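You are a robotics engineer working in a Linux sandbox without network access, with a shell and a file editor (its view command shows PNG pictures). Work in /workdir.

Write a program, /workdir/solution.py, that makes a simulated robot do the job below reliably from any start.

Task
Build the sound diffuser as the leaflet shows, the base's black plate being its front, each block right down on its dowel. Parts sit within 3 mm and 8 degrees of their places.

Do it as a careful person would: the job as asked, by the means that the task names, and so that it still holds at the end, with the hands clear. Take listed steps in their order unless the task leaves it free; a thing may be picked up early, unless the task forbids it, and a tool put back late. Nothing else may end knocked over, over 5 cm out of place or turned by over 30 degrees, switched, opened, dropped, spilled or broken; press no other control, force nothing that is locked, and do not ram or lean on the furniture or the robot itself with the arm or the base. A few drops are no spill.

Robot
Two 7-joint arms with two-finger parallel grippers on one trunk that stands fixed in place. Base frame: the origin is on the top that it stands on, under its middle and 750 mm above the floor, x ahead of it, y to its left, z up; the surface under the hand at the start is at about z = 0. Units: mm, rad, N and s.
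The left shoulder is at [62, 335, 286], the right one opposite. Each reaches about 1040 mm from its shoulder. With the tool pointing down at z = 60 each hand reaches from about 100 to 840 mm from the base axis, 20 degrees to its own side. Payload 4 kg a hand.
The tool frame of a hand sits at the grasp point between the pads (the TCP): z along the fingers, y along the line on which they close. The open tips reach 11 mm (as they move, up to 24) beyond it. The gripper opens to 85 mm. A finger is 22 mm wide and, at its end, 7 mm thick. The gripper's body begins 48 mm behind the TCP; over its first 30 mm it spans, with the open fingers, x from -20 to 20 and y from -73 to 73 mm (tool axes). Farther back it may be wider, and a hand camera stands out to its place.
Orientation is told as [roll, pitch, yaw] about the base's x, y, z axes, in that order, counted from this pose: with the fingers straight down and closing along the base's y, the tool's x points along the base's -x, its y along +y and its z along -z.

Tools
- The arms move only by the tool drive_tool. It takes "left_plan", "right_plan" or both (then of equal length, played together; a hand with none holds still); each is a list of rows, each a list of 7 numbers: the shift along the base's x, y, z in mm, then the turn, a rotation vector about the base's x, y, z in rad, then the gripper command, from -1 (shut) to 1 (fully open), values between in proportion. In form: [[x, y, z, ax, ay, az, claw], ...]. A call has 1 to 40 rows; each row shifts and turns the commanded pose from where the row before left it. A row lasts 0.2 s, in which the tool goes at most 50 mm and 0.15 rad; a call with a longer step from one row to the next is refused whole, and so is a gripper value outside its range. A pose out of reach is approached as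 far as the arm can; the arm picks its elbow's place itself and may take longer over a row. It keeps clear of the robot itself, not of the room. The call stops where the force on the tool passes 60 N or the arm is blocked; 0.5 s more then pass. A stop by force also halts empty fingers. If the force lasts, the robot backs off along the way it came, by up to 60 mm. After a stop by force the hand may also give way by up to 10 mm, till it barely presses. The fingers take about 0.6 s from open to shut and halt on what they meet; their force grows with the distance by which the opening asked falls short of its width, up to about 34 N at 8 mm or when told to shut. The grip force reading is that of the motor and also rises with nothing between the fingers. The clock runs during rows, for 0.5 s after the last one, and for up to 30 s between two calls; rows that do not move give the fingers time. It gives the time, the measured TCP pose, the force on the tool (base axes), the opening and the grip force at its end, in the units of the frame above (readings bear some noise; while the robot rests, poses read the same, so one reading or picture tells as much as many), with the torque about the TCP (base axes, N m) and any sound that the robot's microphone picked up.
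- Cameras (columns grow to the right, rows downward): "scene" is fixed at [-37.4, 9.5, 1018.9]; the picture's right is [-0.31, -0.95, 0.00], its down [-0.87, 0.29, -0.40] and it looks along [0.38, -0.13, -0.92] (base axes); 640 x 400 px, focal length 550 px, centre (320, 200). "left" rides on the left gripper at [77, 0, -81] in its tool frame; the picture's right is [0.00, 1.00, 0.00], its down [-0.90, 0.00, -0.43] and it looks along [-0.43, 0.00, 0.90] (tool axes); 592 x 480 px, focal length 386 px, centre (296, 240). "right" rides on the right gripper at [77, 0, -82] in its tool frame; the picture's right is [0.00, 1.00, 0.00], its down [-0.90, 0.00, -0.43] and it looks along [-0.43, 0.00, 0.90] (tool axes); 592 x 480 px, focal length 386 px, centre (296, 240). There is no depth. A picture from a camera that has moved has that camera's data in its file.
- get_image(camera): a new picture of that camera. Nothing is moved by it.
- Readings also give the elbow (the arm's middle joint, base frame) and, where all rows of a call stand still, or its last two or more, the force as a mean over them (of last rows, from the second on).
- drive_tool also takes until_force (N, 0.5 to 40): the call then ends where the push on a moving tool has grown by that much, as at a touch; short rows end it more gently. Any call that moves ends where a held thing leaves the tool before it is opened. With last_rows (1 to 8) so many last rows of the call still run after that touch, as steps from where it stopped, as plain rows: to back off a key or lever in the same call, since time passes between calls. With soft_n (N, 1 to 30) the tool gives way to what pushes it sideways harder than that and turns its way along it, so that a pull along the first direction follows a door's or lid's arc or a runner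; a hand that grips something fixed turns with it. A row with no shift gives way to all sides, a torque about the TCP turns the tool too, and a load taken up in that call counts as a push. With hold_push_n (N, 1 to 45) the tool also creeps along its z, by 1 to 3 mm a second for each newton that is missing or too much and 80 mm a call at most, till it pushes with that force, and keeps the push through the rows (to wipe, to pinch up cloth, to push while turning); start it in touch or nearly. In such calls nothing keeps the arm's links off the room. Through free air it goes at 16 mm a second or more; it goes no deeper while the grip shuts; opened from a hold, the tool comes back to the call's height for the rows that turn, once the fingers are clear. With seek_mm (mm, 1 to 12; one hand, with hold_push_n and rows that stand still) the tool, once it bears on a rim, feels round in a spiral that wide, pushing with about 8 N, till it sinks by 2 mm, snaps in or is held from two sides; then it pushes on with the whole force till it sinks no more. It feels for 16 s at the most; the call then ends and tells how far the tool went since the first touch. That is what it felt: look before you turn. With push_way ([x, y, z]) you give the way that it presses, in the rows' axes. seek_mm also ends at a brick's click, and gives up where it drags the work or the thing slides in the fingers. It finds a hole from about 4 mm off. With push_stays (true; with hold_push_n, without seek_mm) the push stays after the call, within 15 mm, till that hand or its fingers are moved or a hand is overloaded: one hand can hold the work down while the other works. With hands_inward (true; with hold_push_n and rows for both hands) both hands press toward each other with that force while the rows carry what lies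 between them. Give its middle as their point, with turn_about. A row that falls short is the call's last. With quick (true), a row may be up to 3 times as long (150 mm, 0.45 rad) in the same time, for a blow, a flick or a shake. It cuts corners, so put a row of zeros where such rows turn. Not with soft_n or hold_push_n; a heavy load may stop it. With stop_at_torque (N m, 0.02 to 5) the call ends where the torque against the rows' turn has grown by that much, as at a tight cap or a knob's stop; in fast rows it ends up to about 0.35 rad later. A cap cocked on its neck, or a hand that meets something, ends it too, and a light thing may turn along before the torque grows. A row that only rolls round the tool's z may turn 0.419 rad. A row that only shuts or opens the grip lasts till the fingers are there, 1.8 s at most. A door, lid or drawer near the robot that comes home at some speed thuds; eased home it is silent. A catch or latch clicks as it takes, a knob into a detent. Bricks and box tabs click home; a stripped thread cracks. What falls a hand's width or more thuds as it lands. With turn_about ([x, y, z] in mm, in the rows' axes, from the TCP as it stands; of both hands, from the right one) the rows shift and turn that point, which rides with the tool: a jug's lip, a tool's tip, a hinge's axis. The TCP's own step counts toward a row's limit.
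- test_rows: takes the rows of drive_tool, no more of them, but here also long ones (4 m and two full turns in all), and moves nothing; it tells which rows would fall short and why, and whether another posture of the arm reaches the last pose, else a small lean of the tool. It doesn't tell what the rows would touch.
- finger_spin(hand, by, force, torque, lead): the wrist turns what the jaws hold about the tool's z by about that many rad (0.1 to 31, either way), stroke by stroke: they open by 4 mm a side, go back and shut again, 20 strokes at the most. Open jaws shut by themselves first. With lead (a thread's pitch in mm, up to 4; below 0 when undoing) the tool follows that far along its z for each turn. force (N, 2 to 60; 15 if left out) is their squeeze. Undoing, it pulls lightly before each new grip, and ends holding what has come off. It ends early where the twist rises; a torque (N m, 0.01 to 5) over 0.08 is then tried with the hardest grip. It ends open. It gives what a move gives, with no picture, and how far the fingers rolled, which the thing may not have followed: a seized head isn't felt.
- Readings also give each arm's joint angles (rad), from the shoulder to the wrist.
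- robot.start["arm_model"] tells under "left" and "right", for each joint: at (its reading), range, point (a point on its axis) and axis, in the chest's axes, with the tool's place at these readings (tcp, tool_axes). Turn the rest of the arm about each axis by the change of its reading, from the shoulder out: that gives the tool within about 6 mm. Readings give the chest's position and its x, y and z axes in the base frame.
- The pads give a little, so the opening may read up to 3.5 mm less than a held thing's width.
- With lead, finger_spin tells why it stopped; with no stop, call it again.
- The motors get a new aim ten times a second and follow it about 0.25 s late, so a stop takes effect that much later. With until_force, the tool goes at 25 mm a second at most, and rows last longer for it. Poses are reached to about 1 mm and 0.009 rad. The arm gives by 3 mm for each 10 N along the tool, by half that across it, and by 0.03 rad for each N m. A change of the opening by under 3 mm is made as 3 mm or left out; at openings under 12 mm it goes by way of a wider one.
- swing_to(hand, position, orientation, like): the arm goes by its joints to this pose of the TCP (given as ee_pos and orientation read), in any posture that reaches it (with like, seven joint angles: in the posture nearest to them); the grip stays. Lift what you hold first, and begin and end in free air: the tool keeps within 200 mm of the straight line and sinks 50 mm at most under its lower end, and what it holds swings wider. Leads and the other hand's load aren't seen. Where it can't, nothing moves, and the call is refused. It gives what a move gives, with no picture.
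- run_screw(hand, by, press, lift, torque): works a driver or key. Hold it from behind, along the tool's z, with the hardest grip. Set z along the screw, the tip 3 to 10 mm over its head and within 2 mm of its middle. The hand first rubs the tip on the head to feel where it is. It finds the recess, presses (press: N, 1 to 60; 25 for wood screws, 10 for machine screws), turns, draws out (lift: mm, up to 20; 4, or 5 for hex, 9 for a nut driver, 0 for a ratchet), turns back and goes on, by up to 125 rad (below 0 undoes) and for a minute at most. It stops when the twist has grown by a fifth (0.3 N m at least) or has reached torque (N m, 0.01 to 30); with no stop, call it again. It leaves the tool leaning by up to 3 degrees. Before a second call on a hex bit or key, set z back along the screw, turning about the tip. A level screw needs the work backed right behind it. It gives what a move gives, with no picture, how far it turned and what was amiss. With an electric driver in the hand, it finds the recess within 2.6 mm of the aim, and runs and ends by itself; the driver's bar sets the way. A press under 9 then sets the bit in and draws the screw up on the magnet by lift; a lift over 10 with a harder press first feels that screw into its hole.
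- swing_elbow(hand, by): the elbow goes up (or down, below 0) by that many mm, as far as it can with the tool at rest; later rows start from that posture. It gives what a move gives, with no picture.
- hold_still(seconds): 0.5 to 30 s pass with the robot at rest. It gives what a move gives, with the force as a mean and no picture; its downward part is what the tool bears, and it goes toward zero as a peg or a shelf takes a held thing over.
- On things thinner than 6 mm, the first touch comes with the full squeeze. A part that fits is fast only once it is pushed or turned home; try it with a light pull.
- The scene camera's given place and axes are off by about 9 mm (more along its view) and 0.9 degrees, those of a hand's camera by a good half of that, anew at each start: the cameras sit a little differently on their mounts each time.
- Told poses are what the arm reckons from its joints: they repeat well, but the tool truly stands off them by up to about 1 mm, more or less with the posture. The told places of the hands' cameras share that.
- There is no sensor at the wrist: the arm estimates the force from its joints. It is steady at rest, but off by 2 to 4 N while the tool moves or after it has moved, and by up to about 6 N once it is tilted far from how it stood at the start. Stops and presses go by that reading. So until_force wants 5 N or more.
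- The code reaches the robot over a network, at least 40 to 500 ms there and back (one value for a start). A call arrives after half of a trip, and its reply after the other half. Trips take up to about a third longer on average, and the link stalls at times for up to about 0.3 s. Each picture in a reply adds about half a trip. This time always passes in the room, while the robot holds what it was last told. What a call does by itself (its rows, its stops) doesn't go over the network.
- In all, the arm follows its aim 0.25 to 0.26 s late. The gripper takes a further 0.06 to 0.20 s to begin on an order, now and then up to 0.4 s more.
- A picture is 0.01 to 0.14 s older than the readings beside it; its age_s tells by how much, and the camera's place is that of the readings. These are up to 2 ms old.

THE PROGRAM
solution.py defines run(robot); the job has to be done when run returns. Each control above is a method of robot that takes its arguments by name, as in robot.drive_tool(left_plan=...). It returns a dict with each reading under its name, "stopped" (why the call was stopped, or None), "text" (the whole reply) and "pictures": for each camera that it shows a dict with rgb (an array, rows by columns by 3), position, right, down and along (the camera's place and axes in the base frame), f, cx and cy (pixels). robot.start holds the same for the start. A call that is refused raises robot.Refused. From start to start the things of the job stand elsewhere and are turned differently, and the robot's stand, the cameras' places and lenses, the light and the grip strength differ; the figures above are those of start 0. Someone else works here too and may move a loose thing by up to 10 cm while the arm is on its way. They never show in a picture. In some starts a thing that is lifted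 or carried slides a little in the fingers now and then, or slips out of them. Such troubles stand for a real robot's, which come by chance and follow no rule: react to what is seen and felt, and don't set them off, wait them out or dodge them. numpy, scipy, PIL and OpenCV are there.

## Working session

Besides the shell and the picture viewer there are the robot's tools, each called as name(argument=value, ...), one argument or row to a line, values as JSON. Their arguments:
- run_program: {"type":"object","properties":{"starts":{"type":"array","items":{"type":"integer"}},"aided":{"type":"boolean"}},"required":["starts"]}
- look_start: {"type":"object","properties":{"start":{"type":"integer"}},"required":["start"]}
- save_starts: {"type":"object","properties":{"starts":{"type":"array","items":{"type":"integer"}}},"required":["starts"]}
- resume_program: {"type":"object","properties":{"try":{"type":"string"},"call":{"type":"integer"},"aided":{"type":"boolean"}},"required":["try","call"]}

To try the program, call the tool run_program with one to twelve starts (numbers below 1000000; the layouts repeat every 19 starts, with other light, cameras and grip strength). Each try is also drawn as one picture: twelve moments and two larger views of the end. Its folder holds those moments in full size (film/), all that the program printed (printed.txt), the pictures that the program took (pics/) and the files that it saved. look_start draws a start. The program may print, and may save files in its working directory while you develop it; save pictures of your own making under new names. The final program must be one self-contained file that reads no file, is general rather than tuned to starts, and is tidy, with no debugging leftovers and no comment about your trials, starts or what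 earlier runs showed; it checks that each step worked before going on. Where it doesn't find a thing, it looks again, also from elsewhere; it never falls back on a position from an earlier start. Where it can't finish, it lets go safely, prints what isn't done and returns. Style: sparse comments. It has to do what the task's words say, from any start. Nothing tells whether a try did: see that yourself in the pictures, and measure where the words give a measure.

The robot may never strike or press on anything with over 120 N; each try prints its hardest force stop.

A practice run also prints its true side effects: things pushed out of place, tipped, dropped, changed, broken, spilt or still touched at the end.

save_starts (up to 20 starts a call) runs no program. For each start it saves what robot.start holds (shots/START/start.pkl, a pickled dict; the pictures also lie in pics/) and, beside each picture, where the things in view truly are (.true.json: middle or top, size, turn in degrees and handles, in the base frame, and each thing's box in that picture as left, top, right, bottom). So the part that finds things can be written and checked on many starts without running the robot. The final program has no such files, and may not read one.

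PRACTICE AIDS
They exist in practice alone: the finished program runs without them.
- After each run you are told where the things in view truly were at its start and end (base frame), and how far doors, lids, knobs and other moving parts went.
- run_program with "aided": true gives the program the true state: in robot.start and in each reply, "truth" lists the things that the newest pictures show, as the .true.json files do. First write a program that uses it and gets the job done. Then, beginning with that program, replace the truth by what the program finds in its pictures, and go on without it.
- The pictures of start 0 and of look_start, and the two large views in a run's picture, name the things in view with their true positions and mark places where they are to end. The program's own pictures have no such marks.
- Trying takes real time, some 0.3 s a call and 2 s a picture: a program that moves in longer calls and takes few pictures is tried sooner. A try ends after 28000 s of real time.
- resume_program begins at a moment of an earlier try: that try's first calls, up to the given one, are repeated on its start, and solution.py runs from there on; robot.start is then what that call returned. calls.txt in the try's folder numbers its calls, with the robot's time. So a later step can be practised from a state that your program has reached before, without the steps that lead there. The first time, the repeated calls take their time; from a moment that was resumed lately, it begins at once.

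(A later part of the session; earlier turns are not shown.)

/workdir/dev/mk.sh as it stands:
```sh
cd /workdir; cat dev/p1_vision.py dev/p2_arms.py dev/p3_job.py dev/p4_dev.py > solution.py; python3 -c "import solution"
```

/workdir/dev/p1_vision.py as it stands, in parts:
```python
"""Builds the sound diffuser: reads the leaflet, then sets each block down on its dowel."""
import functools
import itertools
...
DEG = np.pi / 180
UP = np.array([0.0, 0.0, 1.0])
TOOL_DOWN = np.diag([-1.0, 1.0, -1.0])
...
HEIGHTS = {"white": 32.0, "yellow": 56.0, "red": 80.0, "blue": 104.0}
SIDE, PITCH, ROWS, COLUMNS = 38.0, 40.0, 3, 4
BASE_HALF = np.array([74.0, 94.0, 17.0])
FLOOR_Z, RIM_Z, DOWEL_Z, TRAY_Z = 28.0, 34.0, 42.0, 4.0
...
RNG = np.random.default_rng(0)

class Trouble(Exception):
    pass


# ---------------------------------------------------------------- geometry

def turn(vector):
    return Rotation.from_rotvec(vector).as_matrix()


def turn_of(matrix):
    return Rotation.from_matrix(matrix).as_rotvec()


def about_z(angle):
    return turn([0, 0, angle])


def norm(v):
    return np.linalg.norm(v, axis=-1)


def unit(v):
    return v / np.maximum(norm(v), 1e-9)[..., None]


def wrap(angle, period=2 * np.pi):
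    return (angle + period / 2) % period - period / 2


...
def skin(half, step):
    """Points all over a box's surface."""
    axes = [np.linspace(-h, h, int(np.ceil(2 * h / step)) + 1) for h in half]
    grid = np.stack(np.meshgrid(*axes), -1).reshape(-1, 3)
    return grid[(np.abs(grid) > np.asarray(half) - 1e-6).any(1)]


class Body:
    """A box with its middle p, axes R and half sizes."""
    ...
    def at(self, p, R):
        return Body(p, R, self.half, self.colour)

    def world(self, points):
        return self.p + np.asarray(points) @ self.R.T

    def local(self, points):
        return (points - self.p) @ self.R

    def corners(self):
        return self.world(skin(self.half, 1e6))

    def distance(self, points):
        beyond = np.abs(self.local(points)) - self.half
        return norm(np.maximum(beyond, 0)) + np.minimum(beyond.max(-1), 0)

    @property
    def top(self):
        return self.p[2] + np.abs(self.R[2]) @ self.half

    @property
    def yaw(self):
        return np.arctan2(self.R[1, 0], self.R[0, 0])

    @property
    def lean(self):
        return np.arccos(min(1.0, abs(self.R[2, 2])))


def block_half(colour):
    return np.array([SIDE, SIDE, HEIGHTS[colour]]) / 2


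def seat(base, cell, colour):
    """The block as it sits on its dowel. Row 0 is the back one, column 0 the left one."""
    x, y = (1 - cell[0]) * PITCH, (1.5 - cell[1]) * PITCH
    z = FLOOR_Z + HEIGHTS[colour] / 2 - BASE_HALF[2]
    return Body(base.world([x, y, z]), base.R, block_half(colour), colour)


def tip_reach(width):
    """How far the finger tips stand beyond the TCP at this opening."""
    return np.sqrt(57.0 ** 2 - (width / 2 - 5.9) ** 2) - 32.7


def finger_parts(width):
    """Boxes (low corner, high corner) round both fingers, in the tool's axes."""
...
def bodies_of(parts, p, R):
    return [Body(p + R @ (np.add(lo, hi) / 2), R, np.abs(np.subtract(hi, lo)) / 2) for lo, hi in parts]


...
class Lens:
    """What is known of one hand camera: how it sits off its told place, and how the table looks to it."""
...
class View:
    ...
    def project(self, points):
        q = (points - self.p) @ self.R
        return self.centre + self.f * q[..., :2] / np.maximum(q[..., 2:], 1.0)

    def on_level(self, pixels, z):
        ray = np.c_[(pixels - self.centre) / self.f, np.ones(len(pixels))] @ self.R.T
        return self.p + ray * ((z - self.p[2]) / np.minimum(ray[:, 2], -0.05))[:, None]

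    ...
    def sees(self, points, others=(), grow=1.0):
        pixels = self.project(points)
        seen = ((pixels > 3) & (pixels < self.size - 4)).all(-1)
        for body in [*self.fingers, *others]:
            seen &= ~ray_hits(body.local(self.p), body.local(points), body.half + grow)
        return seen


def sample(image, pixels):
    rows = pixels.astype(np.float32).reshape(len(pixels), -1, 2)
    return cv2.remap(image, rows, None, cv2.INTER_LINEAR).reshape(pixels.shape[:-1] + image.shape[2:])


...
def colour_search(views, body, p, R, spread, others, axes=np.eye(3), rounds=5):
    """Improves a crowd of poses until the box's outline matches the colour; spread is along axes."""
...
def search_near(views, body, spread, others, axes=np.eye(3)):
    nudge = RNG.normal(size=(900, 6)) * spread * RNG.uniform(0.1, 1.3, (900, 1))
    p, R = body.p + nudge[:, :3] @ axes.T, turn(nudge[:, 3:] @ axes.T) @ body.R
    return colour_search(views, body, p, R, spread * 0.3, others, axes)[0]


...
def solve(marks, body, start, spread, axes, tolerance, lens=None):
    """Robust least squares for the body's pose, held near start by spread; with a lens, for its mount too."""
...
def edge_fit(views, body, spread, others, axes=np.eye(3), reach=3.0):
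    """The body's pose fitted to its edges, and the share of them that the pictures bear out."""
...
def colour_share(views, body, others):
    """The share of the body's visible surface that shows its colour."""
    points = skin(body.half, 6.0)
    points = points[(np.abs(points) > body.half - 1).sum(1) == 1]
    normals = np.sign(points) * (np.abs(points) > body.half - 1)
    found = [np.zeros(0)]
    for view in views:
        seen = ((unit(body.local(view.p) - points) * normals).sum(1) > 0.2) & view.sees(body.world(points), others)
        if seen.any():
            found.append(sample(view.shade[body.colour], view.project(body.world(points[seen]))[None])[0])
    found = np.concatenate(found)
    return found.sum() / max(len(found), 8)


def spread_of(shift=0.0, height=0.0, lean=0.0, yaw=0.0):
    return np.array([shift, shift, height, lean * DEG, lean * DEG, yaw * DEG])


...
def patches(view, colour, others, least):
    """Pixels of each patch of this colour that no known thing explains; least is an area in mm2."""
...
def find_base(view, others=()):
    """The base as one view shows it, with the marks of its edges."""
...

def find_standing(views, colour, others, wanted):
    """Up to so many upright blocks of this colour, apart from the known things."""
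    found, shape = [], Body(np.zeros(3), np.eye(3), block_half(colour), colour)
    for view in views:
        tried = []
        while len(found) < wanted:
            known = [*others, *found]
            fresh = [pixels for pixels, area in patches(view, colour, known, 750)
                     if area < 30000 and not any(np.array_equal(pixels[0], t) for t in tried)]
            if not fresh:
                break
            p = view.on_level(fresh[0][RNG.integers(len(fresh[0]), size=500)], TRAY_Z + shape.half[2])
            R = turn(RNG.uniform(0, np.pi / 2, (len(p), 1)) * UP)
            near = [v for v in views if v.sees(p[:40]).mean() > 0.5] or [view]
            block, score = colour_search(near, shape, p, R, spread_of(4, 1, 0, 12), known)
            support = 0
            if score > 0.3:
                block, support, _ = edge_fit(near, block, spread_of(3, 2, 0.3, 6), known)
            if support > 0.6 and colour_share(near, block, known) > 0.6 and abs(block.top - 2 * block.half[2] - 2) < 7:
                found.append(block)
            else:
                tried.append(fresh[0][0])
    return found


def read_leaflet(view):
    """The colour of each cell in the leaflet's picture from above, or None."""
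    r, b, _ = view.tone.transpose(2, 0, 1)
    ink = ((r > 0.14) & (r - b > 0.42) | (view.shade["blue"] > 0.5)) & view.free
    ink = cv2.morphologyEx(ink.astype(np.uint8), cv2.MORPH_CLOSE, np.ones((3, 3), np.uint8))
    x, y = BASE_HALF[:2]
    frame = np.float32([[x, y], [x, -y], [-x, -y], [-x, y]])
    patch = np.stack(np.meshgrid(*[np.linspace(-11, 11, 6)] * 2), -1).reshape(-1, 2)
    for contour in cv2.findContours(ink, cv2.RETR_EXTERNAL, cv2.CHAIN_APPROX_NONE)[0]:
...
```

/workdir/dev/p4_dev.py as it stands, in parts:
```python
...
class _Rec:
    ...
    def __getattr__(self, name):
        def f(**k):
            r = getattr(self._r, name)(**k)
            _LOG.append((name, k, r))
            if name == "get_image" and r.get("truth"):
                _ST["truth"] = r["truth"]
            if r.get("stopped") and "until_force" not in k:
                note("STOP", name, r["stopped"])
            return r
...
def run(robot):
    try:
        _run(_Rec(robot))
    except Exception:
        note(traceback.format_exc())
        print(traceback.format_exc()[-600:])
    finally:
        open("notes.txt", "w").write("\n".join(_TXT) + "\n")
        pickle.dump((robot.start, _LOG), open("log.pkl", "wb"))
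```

```bash
cd /workdir && cat runs/009_start5/notes.txt
```

```text
park [390, -480, 325, 200] q [-0.262  0.131  0.19   1.662 -0.021  1.353  0.808] el [ 113.1 -349.9  703.2]
165,-295:  | yaw0 -14:OTHER 0:OTHER 14:OTHER  | yaw90 -14:OTHER 0:no 14:no  | yaw180 -14:ok 0:OTHER 14:OTHER 
180,-295:  | yaw0 -14:OTHER 0:OTHER 14:OTHER  | yaw90 -14:no 0:no 14:ok  | yaw180 -14:ok 0:ok 14:OTHER 
195,-295:  | yaw0 -14:OTHER 0:OTHER 14:ok  | yaw90 -14:ok 0:ok 14:ok  | yaw180 -14:ok 0:ok 14:OTHER 
175,-365:  | yaw0 -14:OTHER 0:OTHER 14:no*  | yaw90 -14:no* 0:no 14:no  | yaw180 -14:ok* 0:OTHER 14:OTHER 
195,-365:  | yaw0 -14:OTHER 0:OTHER 14:no*  | yaw90 -14:no* 0:ok 14:ok  | yaw180 -14:no* 0:ok 14:OTHER 
park [300, -520, 325, 170] q [-0.367 -0.012  0.311  1.812  0.     1.339  0.497] el [  54.8 -333.7  707. ]
165,-295:  | yaw0 -14:OTHER 0:OTHER 14:OTHER  | yaw90 -14:no 0:no 14:no  | yaw180 -14:ok 0:OTHER 14:OTHER 
180,-295:  | yaw0 -14:OTHER 0:OTHER 14:OTHER  | yaw90 -14:no 0:no 14:ok  | yaw180 -14:ok 0:ok 14:OTHER 
195,-295:  | yaw0 -14:OTHER 0:OTHER 14:ok  | yaw90 -14:ok 0:ok 14:ok  | yaw180 -14:ok 0:ok 14:OTHER 
175,-365:  | yaw0 -14:OTHER 0:OTHER 14:no*  | yaw90 -14:no* 0:no 14:no  | yaw180 -14:ok* 0:ok 14:OTHER 
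195,-365:  | yaw0 -14:OTHER 0:OTHER 14:no*  | yaw90 -14:no* 0:ok 14:ok  | yaw180 -14:no* 0:ok 14:OTHER 
park [250, -520, 400, 140] q [-0.417 -0.124  0.316  1.669  0.038  1.59   0.031] el [  12.  -314.8  703.9]
165,-295:  | yaw0 -14:OTHER 0:OTHER 14:OTHER  | yaw90 -14:no 0:no 14:no  | yaw180 -14:ok 0:OTHER 14:OTHER 
180,-295:  | yaw0 -14:OTHER 0:OTHER 14:OTHER  | yaw90 -14:no 0:no 14:ok  | yaw180 -14:ok 0:ok 14:no 
195,-295:  | yaw0 -14:OTHER 0:OTHER 14:ok  | yaw90 -14:ok 0:ok 14:ok  | yaw180 -14:ok 0:ok 14:no 
175,-365:  | yaw0 -14:OTHER 0:OTHER 14:no*  | yaw90 -14:no* 0:no 14:no  | yaw180 -14:ok* 0:ok 14:OTHER 
195,-365:  | yaw0 -14:OTHER 0:OTHER 14:no*  | yaw90 -14:no* 0:ok 14:ok  | yaw180 -14:no* 0:ok 14:OTHER 
park [520, -470, 325, 200] q [-0.241  0.414  0.091  1.271 -0.038  1.459  0.679] el [ 224.  -376.   670.8]
165,-295:  | yaw0 -14:OTHER 0:OTHER 14:OTHER  | yaw90 -14:OTHER 0:OTHER 14:no  | yaw180 -14:ok 0:OTHER 14:OTHER 
180,-295:  | yaw0 -14:OTHER 0:OTHER 14:OTHER  | yaw90 -14:OTHER 0:OTHER 14:ok  | yaw180 -14:ok 0:OTHER 14:OTHER 
195,-295:  | yaw0 -14:OTHER 0:OTHER 14:ok  | yaw90 -14:OTHER 0:OTHER 14:ok  | yaw180 -14:ok 0:OTHER 14:OTHER 
175,-365:  | yaw0 -14:OTHER 0:OTHER 14:no*  | yaw90 -14:OTHER* 0:OTHER 14:OTHER  | yaw180 -14:ok* 0:OTHER 14:OTHER 
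195,-365:  | yaw0 -14:OTHER 0:OTHER 14:no*  | yaw90 -14:OTHER* 0:OTHER 14:ok  | yaw180 -14:no* 0:OTHER 14:OTHER 
```

```bash
cd /workdir && python3 - <<'E'
import pickle,numpy as np
for run in ('007_start0','008_start1','008_start4','008_start5'):
    st,L=pickle.load(open(f'runs/{run}/log.pkl','rb'))
    for h in ('left','right'):
        E=np.array([r[h+'_elbow'] for n,k,r in L if n=='drive_tool']); Q=np.array([r[h+'_joint angles'] for n,k,r in L if n=='drive_tool'])
        print(run,h,'elbow',E.min(0),E.max(0),'q',Q.min(0).round(1),Q.max(0).round(1))
st,L=pickle.load(open(f'runs/008_start4/log.pkl','rb'))
print([r['text'] for n,k,r in L if n=='test_rows'][:1])
E
cat runs/008_start4/calls.txt | sed -n 25,50p | cut -c1-200; ls runs/008_start4 runs/008_start4/pics | head -20; du -sh runs
```

```text
007_start0 left elbow [-6.10e+00 -1.00e-01  4.34e+02] [310.  375.1 706.1] q [-0.7 -0.2 -0.9  0.7 -0.4  0.4 -1.4] [1.1 1.2 0.  2.4 0.7 1.8 2.2]
007_start0 right elbow [  -4.1 -352.   539.9] [276.9 -16.1 706.2] q [-0.3 -0.1 -0.7  1.1 -0.4  0.3 -1.3] [1.2 0.9 0.5 2.3 0.2 1.4 2.2]
008_start1 left elbow [ -5.   -4.  475.9] [286.9 355.2 706.1] q [-0.4 -0.2 -0.7  0.7 -0.4  0.4 -1.4] [1.2 1.1 0.1 2.4 0.5 1.7 2.2]
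008_start1 right elbow [  -1.  -347.1  540.9] [282.   -8.  705.9] q [-0.1 -0.2 -0.4  1.1 -0.6  0.3 -1.3] [1.3 0.9 0.7 2.5 0.1 1.4 2.2]
008_start4 left elbow [ -1.7 -23.  462.9] [298.  393.9 706.1] q [-0.2 -0.2 -0.6  0.6 -0.4  0.4 -1.4] [1.5 1.1 0.6 2.4 0.4 1.7 2.5]
008_start4 right elbow [  -4. -353.  536.] [266.  -17.  705.9] q [-0.4 -0.1 -0.8  1.1 -0.4  0.3 -1.3] [1.2 0.9 0.4 2.4 0.2 1.4 2.2]
008_start5 left elbow [ -2. 111. 577.] [296.  399.9 706.3] q [-0.  -0.2 -0.3  0.7 -0.3  1.  -1. ] [1.6 0.8 0.7 2.1 0.2 1.7 2.5]
008_start5 right elbow [  -2.8 -384.2  576.2] [259.2 -44.  706. ] q [-0.3 -0.1 -0.9  1.5 -0.5  0.4 -1.4] [1.2 0.8 0.6 2.4 0.2 1.4 2.2]
['every row is in reach']
25 55.3 s drive_tool
26 55.5 s get_image
27 58.3 s test_rows
28 61.4 s drive_tool
29 61.7 s get_image
30 62.9 s drive_tool
31 68.2 s drive_tool
32 70.1 s drive_tool
33 73.9 s drive_tool
34 74.2 s get_image
35 75.5 s drive_tool
36 75.8 s get_image
37 77.0 s drive_tool
38 78.9 s drive_tool
39 80.1 s drive_tool
40 81.3 s drive_tool
41 81.8 s get_image
42 82.5 s test_rows
43 85.8 s drive_tool
44 86.2 s get_image
45 88.1 s drive_tool
46 92.4 s drive_tool
47 93.9 s drive_tool
48 96.8 s drive_tool
49 97.1 s get_image
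50 98.4 s drive_tool
runs/008_start4:
calls.txt
film
film.png
log.pkl
notes.txt
pics
printed.txt
solution.py

runs/008_start4/pics:
000_left.json
000_left.png
000_right.json
000_right.png
000_scene.json
000_scene.png
004_left.json
004_left.png
007_left.json
585M	runs
```

```bash
cd /workdir && cat > dev/p2_arms.py <<'E'


# ---------------------------------------------------------------- the arms

UPPER_ARM, FOREARM, WRIST = 420.8, 314.4, 310.0
HAND_PARTS = [((-40, -40, -300), (40, 40, -70)), ((40, -15, -117), (98, 15, -73)),
              ((-62, -20, -112), (-35, 20, -73)), ((30, -47, -177), (82, 47, -138))]
MAST = Body([0, 0, 65], np.eye(3), [80, 35, 65])
OPEN, READY, NARROW, SHUT = 85.0, 58.0, 46.0, 0.0


def pose_at(p, yaw, tilt=0.0):
    """A tool pose. At yaw 0 the camera is on the robot's side; tilt leans the tool about its closing line."""
    return np.array(p, float), about_z(yaw) @ turn([0, tilt, 0]) @ TOOL_DOWN


def heading(R):
    return np.arctan2(-R[0, 1], R[1, 1])


def slant(pose):
    return np.arccos(np.clip(-pose[1][2, 2], -1, 1))


def at_height(pose, z):
    return np.array([pose[0][0], pose[0][1], z]), pose[1]


def raised(pose, by):
    return pose[0] + by * UP, pose[1]


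def held_as(block, tool):
    """The block in the tool's axes."""
    return block.at((block.p - tool[0]) @ tool[1], tool[1].T @ block.R)


def carried(held, tool):
    return held.at(tool[0] + tool[1] @ held.p, tool[1] @ held.R)


def tool_for(held, block):
    """The tool pose that brings a held block to this pose."""
    R = block.R @ held.R.T
    return block.p - R @ held.p, R


@functools.lru_cache(None)
def hand_skin(width):
    parts = bodies_of(finger_parts(width) + HAND_PARTS, np.zeros(3), np.eye(3))
    return np.vstack([part.world(skin(part.half, 5.0 if part.p[2] > -40 else 14.0)) for part in parts])


def clearance(tool, width, things, floor=0.0):
    """The least distance from the hand to the floor and to these things."""
    points = tool[0] + hand_skin(width) @ tool[1].T
    least = points[:, 2].min() - floor
    for thing in [*things, MAST]:
        near = points[points[:, 2] < thing.top + 12]
        if len(near) and norm(thing.p - tool[0]) < 220 + norm(thing.half):
            least = min(least, thing.distance(near).min())
    return least


def headroom(poses, shape, things, margin):
    """The TCP height from which on a shape (points in the tool's axes) passes over everything along the poses."""
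    points = np.vstack([p * [1, 1, 0] + shape @ R.T for p, R in poses])
    need = RIM_Z / 2 - points[:, 2].min()
    for thing in [*things, MAST]:
        flat = about_z(thing.yaw)[:, :2]
        over = (np.abs((points - thing.p) @ flat) < np.abs(flat.T @ thing.R) @ thing.half + margin).all(1)
        if over.any():
            need = max(need, max(thing.top, DOWEL_Z) - points[over, 2].min())
    return need


class Link:
    """The robot with its latest readings."""

    def __init__(self, robot):
        self.robot, self.readings = robot, dict(robot.start)

    def call(self, name, **arguments):
        try:
            reply = getattr(self.robot, name)(**arguments)
        except self.robot.Refused as refusal:
            raise Trouble(f"{name} was refused: {refusal}") from refusal
        self.readings.update(reply)
        return reply


class Arm:
    """One arm. Its aim is the commanded pose, from which the rows are counted."""

    def __init__(self, link, name):
        self.link, self.name = link, name
        self.side = 1 if name == "left" else -1
        self.shoulder = np.array([60.0, 330.0 * self.side, 286.0])
        self.lens = Lens()
        self.aim, self.opening = self.pose, OPEN
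        self.held, self.parked = None, False

    def reading(self, what):
        return np.array(self.link.readings[f"{self.name}_{what}"], float)

    @property
    def pose(self):
        return self.reading("ee_pos"), Rotation.from_euler("xyz", self.reading("orientation")).as_matrix() @ TOOL_DOWN

    @property
    def width(self):
        return float(self.reading("gripper_width"))

    def easy_yaw(self, pose):
        """The yaw at which the last joint stands in the middle of its range."""
        line = pose[0] - WRIST * pose[1][:, 2] - self.shoulder
        return np.pi + np.arctan2(line[1], line[0])

    def twist(self, pose):
        return wrap(heading(pose[1]) - self.easy_yaw(pose))

    def reaches(self, pose):
        """Whether the arm takes this pose with its elbow up, its joints off their limits and clear of the other arm."""
        p, R = pose
        wrist = p - WRIST * R[:, 2]
        line = wrist - self.shoulder
        span = norm(line)
        if not 258 < span < 718 or norm(line[:2]) < 170 or abs(self.twist(pose)) > 135 * DEG:
            return False
        other = self.shoulder[:2] * [1, -1]
        if norm(wrist[:2] - other) < 135 or norm((p + R @ [90, 0, -120])[:2] - other) < 100:
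            return False
        if wrist[0] > 300 + 0.55 * wrist[2] or wrist[0] < 120 or abs(wrist[1]) > 520:
            return False
        way = line / span
        along = (UPPER_ARM ** 2 - FOREARM ** 2 + span ** 2) / (2 * span)
        forearm = unit(line - along * way - np.sqrt(UPPER_ARM ** 2 - along ** 2) * unit(UP - way * way[2]))
        bend = np.cross(forearm, R[:, 2])
        return 0.25 < np.arccos(forearm @ R[:, 2]) < 1.9 and unit(bend) @ unit(np.cross(UP, way)) > 0.3

    def path(self, goals, step, turn_step=0.14):
        """Poses from the aim through the goals, turning the way that keeps the last joint in its range."""
        poses = [self.aim]
        guess = self.easy_yaw(self.aim) - self.side * self.reading("joint angles")[6]
        yaw = guess + wrap(heading(self.aim[1]) - guess)
        for p, R in goals:
            start, start_R = poses[-1]
            easy = self.easy_yaw((p, R))
            next_yaw = yaw + wrap(heading(R) - yaw)
            if abs(next_yaw - yaw) > 0.3 or abs(next_yaw - easy) > 160 * DEG:
                next_yaw = easy + wrap(heading(R) - easy)
            lean = about_z(-yaw) @ start_R
            swing = turn_of(about_z(-next_yaw) @ R @ lean.T)
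            count = int(np.ceil(max(norm(p - start) / step, (abs(next_yaw - yaw) + norm(swing)) / turn_step, 1)))
            for s in np.arange(1, count + 1) / count:
                poses.append((start + (p - start) * s, about_z(yaw + (next_yaw - yaw) * s) @ turn(swing * s) @ lean))
            yaw = next_yaw
        return poses

    def plan(self, poses):
        claw = float(np.interp(self.opening, [SHUT, OPEN], [-1, 1]))
        rows = [[*(b[0] - a[0]).tolist(), *turn_of(b[1] @ a[1].T).tolist(), claw] for a, b in zip(poses, poses[1:])]
        return {f"{self.name}_plan": rows}

    def can_go(self, *goals):
        poses = self.path(goals, 150, 0.6)[:41]
        return not any("fall short" in key for key in self.link.call("test_rows", **self.plan(poses)))

    def drive(self, poses, **options):
        self.parked = False
        stopped = self.link.call("drive_tool", **self.plan(poses), **options)["stopped"]
        if self.held and self.width < SIDE - 5:
            self.aim, self.held = self.pose, None
            raise Trouble("a block slipped out of the fingers")
        return stopped

    def go(self, *goals, step=45.0):
        poses = self.path(goals, step)
        for i in range(0, len(poses) - 1, 40):
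            part = poses[i:i + 41]
            stopped = self.drive(part)
            p, R = self.pose
            if stopped or norm(p - part[-1][0]) > 8 or norm(turn_of(R @ part[-1][1].T)) > 0.06:
                self.aim = p, R
                raise Trouble(f"the {self.name} arm stopped: {stopped or 'it fell short'}")
            self.aim = part[-1]

    def touch(self, point, force=7.0):
        """Goes gently and straight to a point; tells whether it met something on the way."""
        start, R = self.aim
        way = unit(point - start)
        stopped = self.drive(self.path([(point, R)], 5.0 + norm(point - start) / 40), until_force=force)
        self.aim = (start + way * ((self.pose[0] - start) @ way) if stopped else point), R
        return bool(stopped)

    def feel_in(self):
        """Presses down and feels round for the hole."""
        self.drive([self.aim] * 4, hold_push_n=10.0, seek_mm=4.0, push_way=[0, 0, -1])
        self.aim = self.pose

    def grip(self, opening):
        self.opening, self.held = opening, None
        self.drive([self.aim] * 2)

    def look(self):
        picture = self.link.call("get_image", camera=self.name)["pictures"][self.name]
        return View(picture, self.lens, self.pose, self.width)


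def grasps(block, tilts, tight):
    """Tool poses that pinch the block across its width, each with a cost."""
    end = block.half[2] - SIDE / 2
    upright = block.lean < 45 * DEG
    places = [end * np.sign(block.R[2, 2])] if upright else [0.0] if end < 5 else [end, 0.0, -end]
    for closing in (*block.R.T[:2], *-block.R.T[:2]):
        if abs(closing[2]) > 0.6:
            continue
        for tilt, along, aside in itertools.product(tilts, places, (0, -6, 6) if tight else (0,)):
            z = turn(closing * tilt * DEG) @ downward(closing)
            R = np.c_[np.cross(closing, z), closing, z]
            for back in (0, 5) if tight else (0,):
                reach = tip_reach(SIDE) + 7 * abs(np.sin(tilt * DEG)) + back
                cost = abs(tilt) / 4 + abs(aside) / 2 + back / 2 + (along != end) / 2
                yield cost, (block.world([0, 0, along]) + aside * R[:, 0] - reach * z, R)


def downward(closing):
    """The steepest way down between pads that close along this line."""
    return unit(closing * closing[2] - UP)
E
python3 - <<'E'
s=open('/workdir/dev/p1_vision.py').read()
a=s.index('def find_standing'); b=s.index('def read_leaflet')
new='''def borne_out(views, body, spread, others, axes=np.eye(3), reach=3.0):
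    """The body refitted, and how well edges and colour agree with it, from 0 to 1."""
    body, support, _ = edge_fit(views, body, spread, others, axes, reach)
    return body, support * min(1.0, colour_share(views, body, others) / 0.55)


def resting_poses(view, pixels, shape, supports, upright):
    """A crowd of poses in which a block could rest behind these pixels."""
    count = 500 if upright else 4000
    tipped = RNG.choice([0, np.pi / 2], count) + RNG.normal(size=count) * RNG.choice([0, 0, 0.5], count)
    rolled = RNG.uniform(0, np.pi / 2, count) * RNG.choice([0, 0, 0, 1], count)
    R = turn(RNG.uniform(0, 2 * np.pi, (count, 1)) * UP)
    if not upright:
        R = R @ turn(tipped[:, None] * [1, 0, 0]) @ turn(rolled[:, None] * UP)
    spots = pixels[RNG.integers(len(pixels), size=count)].astype(float)
    spots += (pixels.mean(0) - spots) * RNG.uniform(0, 0 if upright else 1, (count, 1))
    return view.on_level(spots, RNG.choice(supports, count) + np.abs(R[:, 2]) @ shape.half), R


def settled(views, block, spread, others):
    """The best edge fit of a block; one that is nearly a cube is tried all three ways round."""
    ways = [np.eye(3)] + ([np.roll(np.eye(3), k, 1) for k in (1, 2)] if abs(2 * block.half[2] - SIDE) < 10 else [])
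    fits = [borne_out(views, block.at(block.p, block.R @ way), spread, others, reach=4) for way in ways]
    return max(fits, key=lambda fit: fit[1])


def find_blocks(views, colour, others, wanted, upright):
    """Up to so many blocks of this colour, apart from the known things."""
    found, shape = [], Body(np.zeros(3), np.eye(3), block_half(colour), colour)
    rough, fine = (spread_of(4, 1, 0, 12), spread_of(3, 1, 0.3, 6)) if upright else (spread_of(5, 5, 10, 12), spread_of(3, 3, 4, 5))
    for view in views:
        tried = []
        while len(found) < wanted:
            known = [*others, *found]
            fresh = [pixels for pixels, area in patches(view, colour, known, 750 if upright else 450)
                     if area < 30000 and not any(np.array_equal(pixels[0], t) for t in tried)]
            if not fresh:
                break
            place = view.on_level(fresh[0].mean(0)[None], 40)[0]
            supports = [TRAY_Z] if upright else [0, TRAY_Z, *(max(o.top, DOWEL_Z) for o in known if o.distance(place) < 45)]
            p, R = resting_poses(view, fresh[0], shape, supports, upright)
            near = [v for v in views if v.sees(p[:40]).mean() > 0.5] or [view]
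            block, score = colour_search(near, shape, p, R, rough, known, rounds=5 if upright else 8)
            block, merit = settled(near, block, fine, known) if score > 0.3 else (block, 0)
            note("  candidate", upright, block, score, merit, len(near))
            if merit > 0.7 and -6 < block.bottom < (11 if upright else 140):
                found.append(block)
            else:
                tried.append(fresh[0][0])
    return found


def hole_side(views, block, others):
    """Which end of the block's own z has the hole: 1 or -1, or 0 where no picture shows an end well enough."""
    angles = np.linspace(0, 2 * np.pi, 16, endpoint=False)
    circle = np.c_[np.cos(angles), np.sin(angles)]
    best, side = 0.45, 0
    for view, end in itertools.product(views, (1, -1)):
        inner, outer = (block.world(np.c_[spots, np.full(len(spots), end * block.half[2])])
                        for spots in (np.vstack([circle * r for r in (1, 2, 3)]), circle * 10))
        line = view.p - inner.mean(0)
        quality = end * unit(line) @ block.R[:, 2] * view.f / norm(line)
        if quality > best and view.sees(outer, others).all():
            light = [sample(view.tone, view.project(points)[None])[0, :, 2] for points in (inner, outer)]
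            best, side = quality, end if np.percentile(light[0], 30) < np.median(light[1]) - 0.25 else -end
            note("  hole", end, quality, np.percentile(light[0], 30) - np.median(light[1]))
    return side


'''
s=s[:a]+new+s[b:]
s=s.replace('''    @property
    def yaw(self):''','''    @property
    def bottom(self):
        return 2 * self.p[2] - self.top

    @property
    def yaw(self):''')
s=s.replace('''    found = [np.zeros(0)]
    for view in views:
        seen = ((unit(body.local(view.p) - points) * normals).sum(1) > 0.2) & view.sees(body.world(points), others)
        if seen.any():
            found.append(sample(view.shade[body.colour], view.project(body.world(points[seen]))[None])[0])
    found = np.concatenate(found)
    return found.sum() / max(len(found), 8)
''','''    found = total = 0.0
    for view in views:
        facing = np.maximum((unit(body.local(view.p) - points) * normals).sum(1), 0) * view.sees(body.world(points), others)
        found += facing @ sample(view.shade[body.colour], view.project(body.world(points))[None])[0]
        total += facing.sum()
    return found / max(total, 5.0)
''')
s=s.replace('''class Trouble(Exception):
    pass
''','''class Trouble(Exception):
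    pass


def note(*words):
    pass
''')
open('/workdir/dev/p1_vision.py','w').write(s)
E
cat > dev/p3_job.py <<'E'


# ---------------------------------------------------------------- the job

SMALL_TILTS, LARGE_TILTS = (0, 7, -7, 14, -14, 21, -21), (35, -35, 45, -45, 55, -55)
IN_HAND = np.array([3.0, 0.8, 3.0, 0.3 * DEG, 4 * DEG, 0.3 * DEG])
SLID = np.array([6.0, 0.5, 6.0, 0.0, 10 * DEG, 0.0])
CUBE_TURNS = Rotation.create_group("O").as_matrix()
Move = collections.namedtuple("Move", "cost arm block grasp opening target")


def tipped(block):
    """0 for a block with its hole down, 1 for one on its side, 2 for one on its head."""
    return round(np.arccos(np.clip(block.R[2, 2], -1, 1)) / (np.pi / 2))


def gripping_room(block, grasp, opening, others):
    return min(clearance(grasp, opening, others, 11.0), clearance(grasp, NARROW, [block]) + 2)


class Job:
    def __init__(self, robot):
        link = Link(robot)
        self.left, self.right = self.arms = Arm(link, "left"), Arm(link, "right")
        self.active = self.left
        self.base, self.plan = None, None
        self.loose, self.placed = [], {}
        self.views, self.origin = [], None

    def seats(self):
        return [seat(self.base, cell, colour) for cell, colour in self.placed.items()]

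    def things(self, but=None):
        return [thing for thing in [self.base, *self.seats(), *self.loose] if thing not in (but, None)]

    def obstacles(self, but=None):
        dowels = [Body(seat(self.base, cell, "white").p * [1, 1, 0], self.base.R, [3, 3, DOWEL_Z])
                  for cell in CELLS if cell not in self.placed]
        return self.things(but) + dowels

    def missing(self, colour):
        have = [*self.placed.values(), *(block.colour for block in self.loose)]
        return list(self.plan.values()).count(colour) - have.count(colour)

    # ---- getting about

    def travel(self, arm, goal):
        """Goes to the goal over the top of whatever stands between."""
        poses = arm.path([goal], 20.0)
        z = headroom(poses, hand_skin(READY if arm.held else OPEN)[::2], self.things(), 15) + 15
        if arm.held:
            z = max(z, headroom(poses, arm.held.world(skin(arm.held.half, 10)), self.things(), 18) + 12)
        goals = [goal]
        if goal[0][2] < z - 0.5:
            goals.insert(0, at_height(goal, z))
        if arm.aim[0][2] < z - 0.5:
            goals.insert(0, at_height(arm.aim, z))
        arm.go(*goals)

    def park(self, arm):
        if not arm.parked:
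            self.travel(arm, pose_at([355, 485 * arm.side, 325], np.pi))
            arm.parked = True

    def use(self, arm):
        self.park(self.right if arm is self.left else self.left)
        self.active = arm

    def look_from(self, arm, pose):
        self.use(arm)
        arm.opening = SHUT if arm.held else OPEN
        self.travel(arm, pose)
        return arm.look()

    def views_of(self, point, directions, lean=0.3):
        """Pictures of a place, with the camera standing off it in each of these directions that an arm reaches."""
        views = []
        for direction in directions:
            for arm, spin in itertools.product(sorted(self.arms, key=lambda a: a is not self.active), (0, 0.5, -0.5)):
                way = about_z(direction)[:, 0]
                camera = point + 250 * (np.sin(lean) * way + np.cos(lean) * UP)
                pose = pose_at(camera, direction + np.pi + spin, max(0.0, 0.45 - lean))
                pose[0][:] -= pose[1] @ [77, 0, -82]
                pose[0][2] = max(pose[0][2], 175)
                if arm.reaches(pose):
                    self.use(arm)
                    if arm.can_go(pose):
                        views.append(self.look_from(arm, pose))
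                        break
        return views

    # ---- finding things

    def survey(self, arm, x=290):
        """Pictures of the arm's side of the table."""
        places = (-110, 60, 240) if arm is self.left else (-370, -200)
        return [self.look_from(arm, pose_at([x, y, 300], np.pi - arm.side * np.pi / 2, 20 * DEG)) for y in places]

    def calibrate(self, arm):
        """Finds the base from several sides, which also tells how the camera sits on the hand."""
        for x in (290, 340, 250, 290):
            arm.lens.mount[:] = 0
            views = self.survey(arm, x)
            sights = [sight for sight in map(find_base, views) if sight]
            if not sights:
                continue
            middle = sights[0][0].p[:2]
            for quarter in (1, 2, 0) if arm is self.left else (3, 4, 2):
                pose = pose_at([*middle, 170], quarter * np.pi / 2)
                if arm.can_go(pose):
                    sights += filter(None, [find_base(self.look_from(arm, pose))])
            base = start = self.flat(sights[-1][0])
            for tolerance in (50, 15, 5, 2):
                base = solve([s[1] for s in sights], base, start, spread_of(20, 0.3, 0.03, 10), np.eye(3), tolerance, arm.lens)
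            misses = [np.median(np.abs(marks.misses(base))) for _, marks in sights]
            note("calibrated", arm.name, arm.lens.mount, misses, base)
            if len(sights) >= 3 and max(misses) < 0.7:
                self.base = self.flat(base)
                return views
        raise Trouble("the base was not found")

    @staticmethod
    def flat(base):
        return base.at([*base.p[:2], BASE_HALF[2]], about_z(base.yaw))

    def read_plan(self):
        for z, y in itertools.product((330, 280), (-150, -210, -90, -30, -270)):
            self.plan = read_leaflet(self.look_from(self.left, pose_at([410, y, z], 0.0)))
            if self.plan:
                return
        raise Trouble("the leaflet could not be read")

    def track_base(self, views, held=()):
        base, support, _ = edge_fit(views, self.base, spread_of(2, 0.4, 0.05, 1), [*self.seats(), *self.loose, *held])
        note("track base", base, support)
        for view in views if support < 0.75 else ():
            sight = find_base(view, held)
            if sight:
                base, support = sight[0], 1.0
                note("base found", base)
                break
        if support >= 0.75:
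            self.base = self.flat(base)
        return support >= 0.75

    def take_stock(self, views):
        """Brings the known blocks up to date with these pictures; tells whether all are accounted for."""
        self.views = views
        for block in list(self.loose):
            others = self.things(block)
            showing = [view for view in views if view.sees(block.corners(), others).mean() > 0.45]
            if showing:
                seen, merit = borne_out(showing, block, spread_of(2, 1, 0.5, 3), others)
                if merit < 0.6:
                    note("gone", block, merit)
                    self.loose.remove(block)
        for upright, colour in itertools.product((True, False), reversed(HEIGHTS)):
            for block in find_blocks(views, colour, self.things(), self.missing(colour), upright):
                self.enter(block, views)
        return not any(map(self.missing, HEIGHTS))

    def enter(self, block, views):
        """Lists a block that has been found, once it is known where its hole is."""
        side = hole_side(views, block, self.things())
        for end in (1, -1):
            if not side:
                axis = block.R[:, 2] * end
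                more = self.views_of(block.p, [np.arctan2(axis[1], axis[0])], 0.75 if block.lean > 0.7 else 0.2)
                block = settled(views + more, block, spread_of(2, 2, 3, 3), self.things())[0]
                side = hole_side(more, block, self.things())
        if side > 0:
            block.R = block.R * [1, -1, -1]
        note("enter", block, side, tipped(block))
        for cell in CELLS:
            if self.plan[cell] == block.colour and norm(seat(self.base, cell, block.colour).p - block.p) < 3.5 and not tipped(block):
                self.placed[cell] = block.colour
                return
        if side:
            self.loose.append(block)

    def search(self, point):
        """Looks round a place, then over the whole table, till the base and all blocks are known again."""
        views = self.views_of(np.array([*point[:2], 30.0]), np.array([1, 0, -1, 2]) * np.pi / 2)
        if self.track_base(views) and self.take_stock(views):
            return
        for x in (290, 360, 240):
            wide = [view for arm in sorted(self.arms, key=lambda a: a is not self.active) for view in self.survey(arm, x)]
            if self.track_base(wide) and self.take_stock(wide + views):
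                return
        raise Trouble("not all blocks were found")

    def free_spots(self, near):
        """Bare places on the table, well away from all things."""
        ring = np.vstack([about_z(a)[:, 0] * r for a in np.arange(12) * np.pi / 6 for r in (12, 26, 40, 54)])
        spots = []
        for spot in itertools.product(range(180, 400, 20), range(-360, 361, 20), [0.0]):
            bare, shown = np.zeros(len(ring), bool), np.zeros(len(ring), bool)
            gap = min(thing.distance(np.add(spot, [0, 0, 20])) for thing in self.things())
            for view in self.views if gap > 45 else ():
                seen = view.sees(spot + ring, self.things())
                tone = sample(view.tone, view.project(spot + ring)[None])[0]
                bare |= seen & (norm(tone[:, :2]) < 0.13)
                shown |= seen
            if shown.all() and bare.all():
                spots.append((norm(spot - near) / 8 - min(gap, 90), np.array(spot)))
        chosen = []
        for _, spot in sorted(spots, key=lambda item: item[0]):
            if len(chosen) < 4 and all(norm(spot - other) > 55 for other in chosen):
                chosen.append(spot)
        note("spots", chosen)
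        return chosen

    # ---- choosing a move

    def seat_targets(self, cell):
        target = seat(self.base, cell, self.plan[cell])
        return [target.at(target.p, target.R @ about_z(k * np.pi / 2)) for k in range(4)]

    def table_targets(self, block, spots, tip):
        turns = [about_z(yaw) @ R for R in CUBE_TURNS for yaw in (0, np.pi / 4) if tipped(block.at(block.p, R)) == tip]
        return [block.at(spot + UP * (np.abs(R[2]) @ block.half), R) for spot in spots for R in turns]

    def can_place(self, arm, held, target, others):
        place = tool_for(held, target)
        return (abs(place[1][2, 1]) < 0.1 and slant(place) < 58 * DEG and arm.reaches(place)
                and arm.reaches(raised(place, 100)) and clearance(place, NARROW, others, 3.0) > 1.5)

    def moves(self, blocks, targets, tilts, tight, ignoring=None):
        """Ways to take one of the blocks to one of the targets, the best ones first."""
        drafts = []
        for block in blocks:
            for cost, grasp in grasps(block, tilts, tight):
                held = held_as(block, grasp)
                for arm in self.arms:
                    if not (arm.reaches(grasp) and arm.reaches(raised(grasp, 100))):
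                        continue
                    for target in targets:
                        place = tool_for(held, target)
                        if abs(place[1][2, 1]) < 0.1 and slant(place) < 58 * DEG:
                            twists = arm.twist(grasp), arm.twist(place)
                            effort = abs(twists[0]) / 2 + abs(twists[1]) + abs(twists[0] - twists[1]) / 2
                            effort += 2 * (arm is not self.active) + norm(block.p - target.p) / 200 + 8 * slant(place)
                            drafts.append(Move(cost + effort, arm, block, grasp, None, target))
        openings = {}
        for move in sorted(drafts, key=lambda move: move.cost):
            others = [o for o in self.obstacles(move.block) if o is not ignoring]
            if id(move.grasp) not in openings:
                needs = ((READY, 4.0), (NARROW, 1.5)) if tight else ((READY, 4.0),)
                openings[id(move.grasp)] = next((width for width, need in needs
                                                 if gripping_room(move.block, move.grasp, width, others) > need), None)
            opening = openings[id(move.grasp)]
            if opening and self.can_place(move.arm, held_as(move.block, move.grasp), move.target, others):
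                yield move._replace(opening=opening)

    def choose(self, blocks, targets, tilts):
        """The best move that the robot says it can make, or None."""
        for tight in (False, True):
            moves = list(itertools.islice(self.moves(blocks, targets, tilts, tight), 14))
            for move in sorted(moves, key=lambda move: move.arm is not moves[0].arm):
                self.use(move.arm)
                place = tool_for(held_as(move.block, move.grasp), move.target)
                z = max(move.grasp[0][2], place[0][2]) + 90
                if move.arm.can_go(at_height(move.grasp, z), move.grasp, at_height(move.grasp, z), at_height(place, z), place):
                    note("move", move.arm.name, move.block, "to", move.target.p, "cost", move.cost, heading(move.grasp[1]) / DEG,
                         heading(place[1]) / DEG, slant(move.grasp) / DEG, slant(place) / DEG, move.opening, tight)
                    return move
                note("no go", move.arm.link.readings["text"])
        return None

    # ---- handling a block

    def confirm(self, arm, block):
        """Refits a block that is about to be taken."""
        lean = 0.3 if block.lean < 3 * DEG else 2
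        seen, merit = borne_out([arm.look()], block, spread_of(3, 1, lean, 4), self.things(block), reach=4)
        note("confirm", seen, seen.p - block.p, merit)
        if merit < 0.7 or norm(seen.p - block.p) > 7:
            self.loose.remove(block)
            raise Trouble("a block was not where it had been")
        block.p, block.R = seen.p, seen.R

    def pick(self, move):
        arm, block = move.arm, move.block
        held, way = held_as(block, move.grasp), downward(move.grasp[1][:, 1])
        arm.aim, arm.opening = arm.pose, move.opening
        run_in = move.grasp[0] - 30 * way, move.grasp[1]
        z = headroom([run_in], hand_skin(move.opening), self.things(), 12) + 15
        self.travel(arm, at_height(run_in, max(z, run_in[0][2] + 20)))
        self.confirm(arm, block)
        p, R = tool_for(held, block)
        arm.go(at_height((p - 30 * way, R), arm.aim[0][2]))
        if (way[2] > -0.99 and arm.touch(p - 30 * way)) or arm.touch(p):
            self.loose.remove(block)
            raise Trouble("the fingers met something")
        self.confirm(arm, block)
        arm.grip(SHUT)
        note("gripped", arm.width)
        self.loose.remove(block)
        if abs(arm.width - SIDE) > 3.5:
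            raise Trouble("the grip missed")
        arm.held, self.origin = held_as(block, arm.pose), block
        arm.held.p[1] = 0

    def sight(self, arm):
        """A picture, and the held block as it shows there."""
        view, tool = arm.look(), arm.pose
        guess = carried(arm.held, tool)
        starts = guess, search_near([view], guess, SLID, self.things(), tool[1])
        block, merit = max((borne_out([view], start, IN_HAND, [], tool[1]) for start in starts), key=lambda fit: fit[1])
        held = held_as(block, tool)
        note("sight", held.p - arm.held.p, turn_of(held.R @ arm.held.R.T) / DEG, merit, block)
        if merit < 0.6:
            raise Trouble("the held block could not be made out")
        arm.held = held
        return view, block

    def fetch_base(self, arm):
        """Finds the base again with a block in the hand."""
        middle = self.base.p[:2]
        for shift in ([0, 0], [0, 70], [0, -70], [70, 0], [-50, 0]):
            pose = pose_at([*middle + shift, 290], heading(arm.aim[1]), 15 * DEG)
            if arm.reaches(pose) and self.track_base([self.look_from(arm, pose)], [carried(arm.held, pose)]):
                return
        raise Trouble("the base was not found")

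    def line_up(self, arm, cell):
        """Holds the block over its dowel by sight; gives the aim's height at which it will be home."""
        colour = self.plan[cell]
        for _ in range(6):
            targets = sorted(self.seat_targets(cell), key=lambda t: abs(arm.twist(tool_for(arm.held, t)) - self.wanted_twist))
            target = next((t for t in targets if self.can_place(arm, arm.held, t, self.obstacles())), None)
            if not target:
                raise Trouble("the block sits badly in the fingers")
            place = tool_for(arm.held, target)
            z = max(headroom([place], shape, self.things(), 18) + 12
                    for shape in (arm.held.world(skin(arm.held.half, 10)), hand_skin(READY)))
            if norm(place[0][:2] - arm.aim[0][:2]) > 6 or arm.aim[0][2] < z - 9:
                self.travel(arm, at_height(place, z))
            view, block = self.sight(arm)
            base, support, marks = edge_fit([view], self.base, spread_of(2, 0.4, 0.05, 1), [*self.things(self.base), block])
            note("base", base, support, len(marks[0].points))
            if support < 0.7:
                self.fetch_base(arm)
                continue
            self.base = self.flat(base)
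            target = min(self.seat_targets(cell), key=lambda t: norm(turn_of(t.R @ target.R.T)))
            place = tool_for(held_as(block, arm.aim), target)
            shift, swing = norm(target.p[:2] - block.p[:2]), norm(turn_of(target.R @ block.R.T))
            note("shift", shift, swing / DEG)
            if shift < 6 and swing < 4 * DEG:
                arm.go(at_height(place, max(arm.aim[0][2] - 3, z - 6)))
                if shift < 0.9 and swing < 1.2 * DEG:
                    break
            else:
                self.travel(arm, at_height(place, z))
        else:
            if shift > 2.5:
                raise Trouble("the block could not be lined up")
        return place[0][2]

    def insert(self, arm, cell):
        for _ in range(3):
            home = self.line_up(arm, cell)
            below = at_height(arm.aim, home - 5)[0]
            touched = arm.touch(below)
            note("lowered", cell, touched, arm.aim[0][2] - home, arm.reading("ft_force"))
            if arm.aim[0][2] > home + 3.5:
                _, block = self.sight(arm)
                if norm(block.p[:2] - seat(self.base, cell, block.colour).p[:2]) < 3.5:
                    arm.feel_in()
                    touched = arm.touch(at_height(arm.aim, home - 5)[0])
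                    note("felt", touched, arm.aim[0][2] - home)
            if touched and arm.aim[0][2] < home + 3.5:
                break
        else:
            raise Trouble("a block did not go down")
        self.let_go(arm, NARROW)
        if not self.is_seated([arm.look()], cell):
            raise Trouble("a block was not seen on its dowel")
        self.placed[cell] = self.plan[cell]

    def is_seated(self, views, cell):
        target = seat(self.base, cell, self.plan[cell])
        others = [thing for thing in self.things() if norm(thing.p - target.p) > 1]
        seen, merit = borne_out(views, target, spread_of(1.5, 3, 0.5, 2), others)
        note("seated", cell, seen.p - target.p, wrap(seen.yaw - target.yaw) / DEG, merit)
        return merit > 0.6 and norm(seen.p[:2] - target.p[:2]) < 2.5 and abs(seen.p[2] - target.p[2]) < 4.5

    def let_go(self, arm, opening):
        arm.grip(opening)
        arm.go(raised(arm.aim, 55))

    def set_down(self, arm, target):
        place = tool_for(arm.held, target)
        self.travel(arm, raised(place, 25))
        self.sight(arm)
        place = tool_for(arm.held, target)
        arm.go(raised(place, 15))
        arm.touch(raised(place, -6)[0])
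        note("set down", arm.aim[0] - place[0])
        if arm.aim[0][2] > place[0][2] + 8:
            raise Trouble("something was in the way of a block")
        self.let_go(arm, NARROW + 4)
        self.loose.append(target)

    def put_aside(self, arm):
        """Frees a hand that still holds a block."""
        arm.go(at_height(arm.aim, max(arm.aim[0][2], self.base.top + 100 + arm.held.half[2] * 2)))
        spots = self.free_spots(arm.aim[0])
        targets = [target for tip in range(3) for target in self.table_targets(arm.held, spots, tip)]
        targets.sort(key=lambda t: slant(tool_for(arm.held, t)) * 3 + abs(arm.twist(tool_for(arm.held, t))))
        if self.origin.bottom < 10 and self.origin.lean < 3 * DEG:
            targets.insert(0, self.origin)
        for target in targets:
            if self.can_place(arm, arm.held, target, self.obstacles()):
                return self.set_down(arm, target)
        raise Trouble("no place was found to put a block down")

    # ---- the whole job

    def rearrange(self, blocks):
        """Brings one of the blocks a step nearer to standing free: stands it up, moves it, or clears its neighbour."""
        self.views = [view for arm in sorted(self.arms, key=lambda a: a is self.active) for view in self.survey(arm)]
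        for block in blocks:
            spots, tip = self.free_spots(block.p), tipped(block)
            neighbours = sorted((b for b in self.loose if b is not block and norm(b.p - block.p) < 110),
                                key=lambda b: norm(b.p[:2] - block.p[:2]))
            steps = [(block, tip - 1, LARGE_TILTS + SMALL_TILTS)] if tip else []
            steps += [(b, tipped(b), SMALL_TILTS) for b in (block, *neighbours)]
            for subject, new_tip, tilts in steps:
                move = self.choose([subject], self.table_targets(subject, spots, new_tip), tilts)
                if move:
                    self.pick(move)
                    return self.set_down(move.arm, move.target)
        raise Trouble("no way was found to take a block")

    def advance(self):
        cell = min((cell for cell in CELLS if cell not in self.placed), key=lambda cell: HEIGHTS[self.plan[cell]])
        blocks = [block for block in self.loose if block.colour == self.plan[cell]]
        strays = [block for block in self.loose if tipped(block) or block.bottom > 12]
        if strays:
            blocks = [block for block in strays if block in blocks]
        move = self.choose([block for block in blocks if not tipped(block)], self.seat_targets(cell), SMALL_TILTS)
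        if not move:
            return self.rearrange(strays or blocks)
        self.wanted_twist = move.arm.twist(tool_for(held_as(move.block, move.grasp), move.target))
        self.pick(move)
        self.insert(move.arm, cell)

    def recover(self):
        arm = self.active
        place = arm.pose[0]
        if arm.held:
            self.put_aside(arm)
        else:
            if arm.opening < NARROW:
                arm.grip(NARROW)
            arm.go(at_height(arm.aim, max(arm.aim[0][2], 180)))
        self.search(place)

    def build(self):
        views = self.calibrate(self.left)
        self.read_plan()
        views += self.calibrate(self.right)
        if not self.take_stock(views):
            self.search(self.base.p)
        troubles, upset = 0, False
        for _ in range(60):
            if len(self.placed) == len(CELLS):
                break
            try:
                if upset:
                    self.recover()
                upset = False
                if len(self.placed) < len(CELLS):
                    self.advance()
            except Trouble as trouble:
                note("TROUBLE", trouble)
                troubles, upset = troubles + 1, True
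                if troubles > 5:
                    raise
        for arm in self.arms:
            self.park(arm)


def run(robot):
    job = Job(robot)
    try:
        job.build()
    except Trouble as trouble:
        print(f"Not finished: {trouble}")
E
sed -i 's/^import functools$/import collections\nimport functools/' dev/p1_vision.py
python3 - <<'E'
s=open('/workdir/dev/p4_dev.py').read()
s=s.replace('''        note(traceback.format_exc())''','''        note("CRASH", traceback.format_exc())''')
s=s.replace('''            if r.get("stopped") and "until_force" not in k:
                note("STOP", name, r["stopped"])''','''            if r.get("stopped") and "as much as was asked" not in r["stopped"]:
                note("STOP", name, r["stopped"], [r.get(h + "_ee_pos") for h in ("left", "right") if h + "_plan" in k], r.get("sound", ""))''')
open('/workdir/dev/p4_dev.py','w').write(s)
E
sh dev/mk.sh
```

```text
(no output)
```

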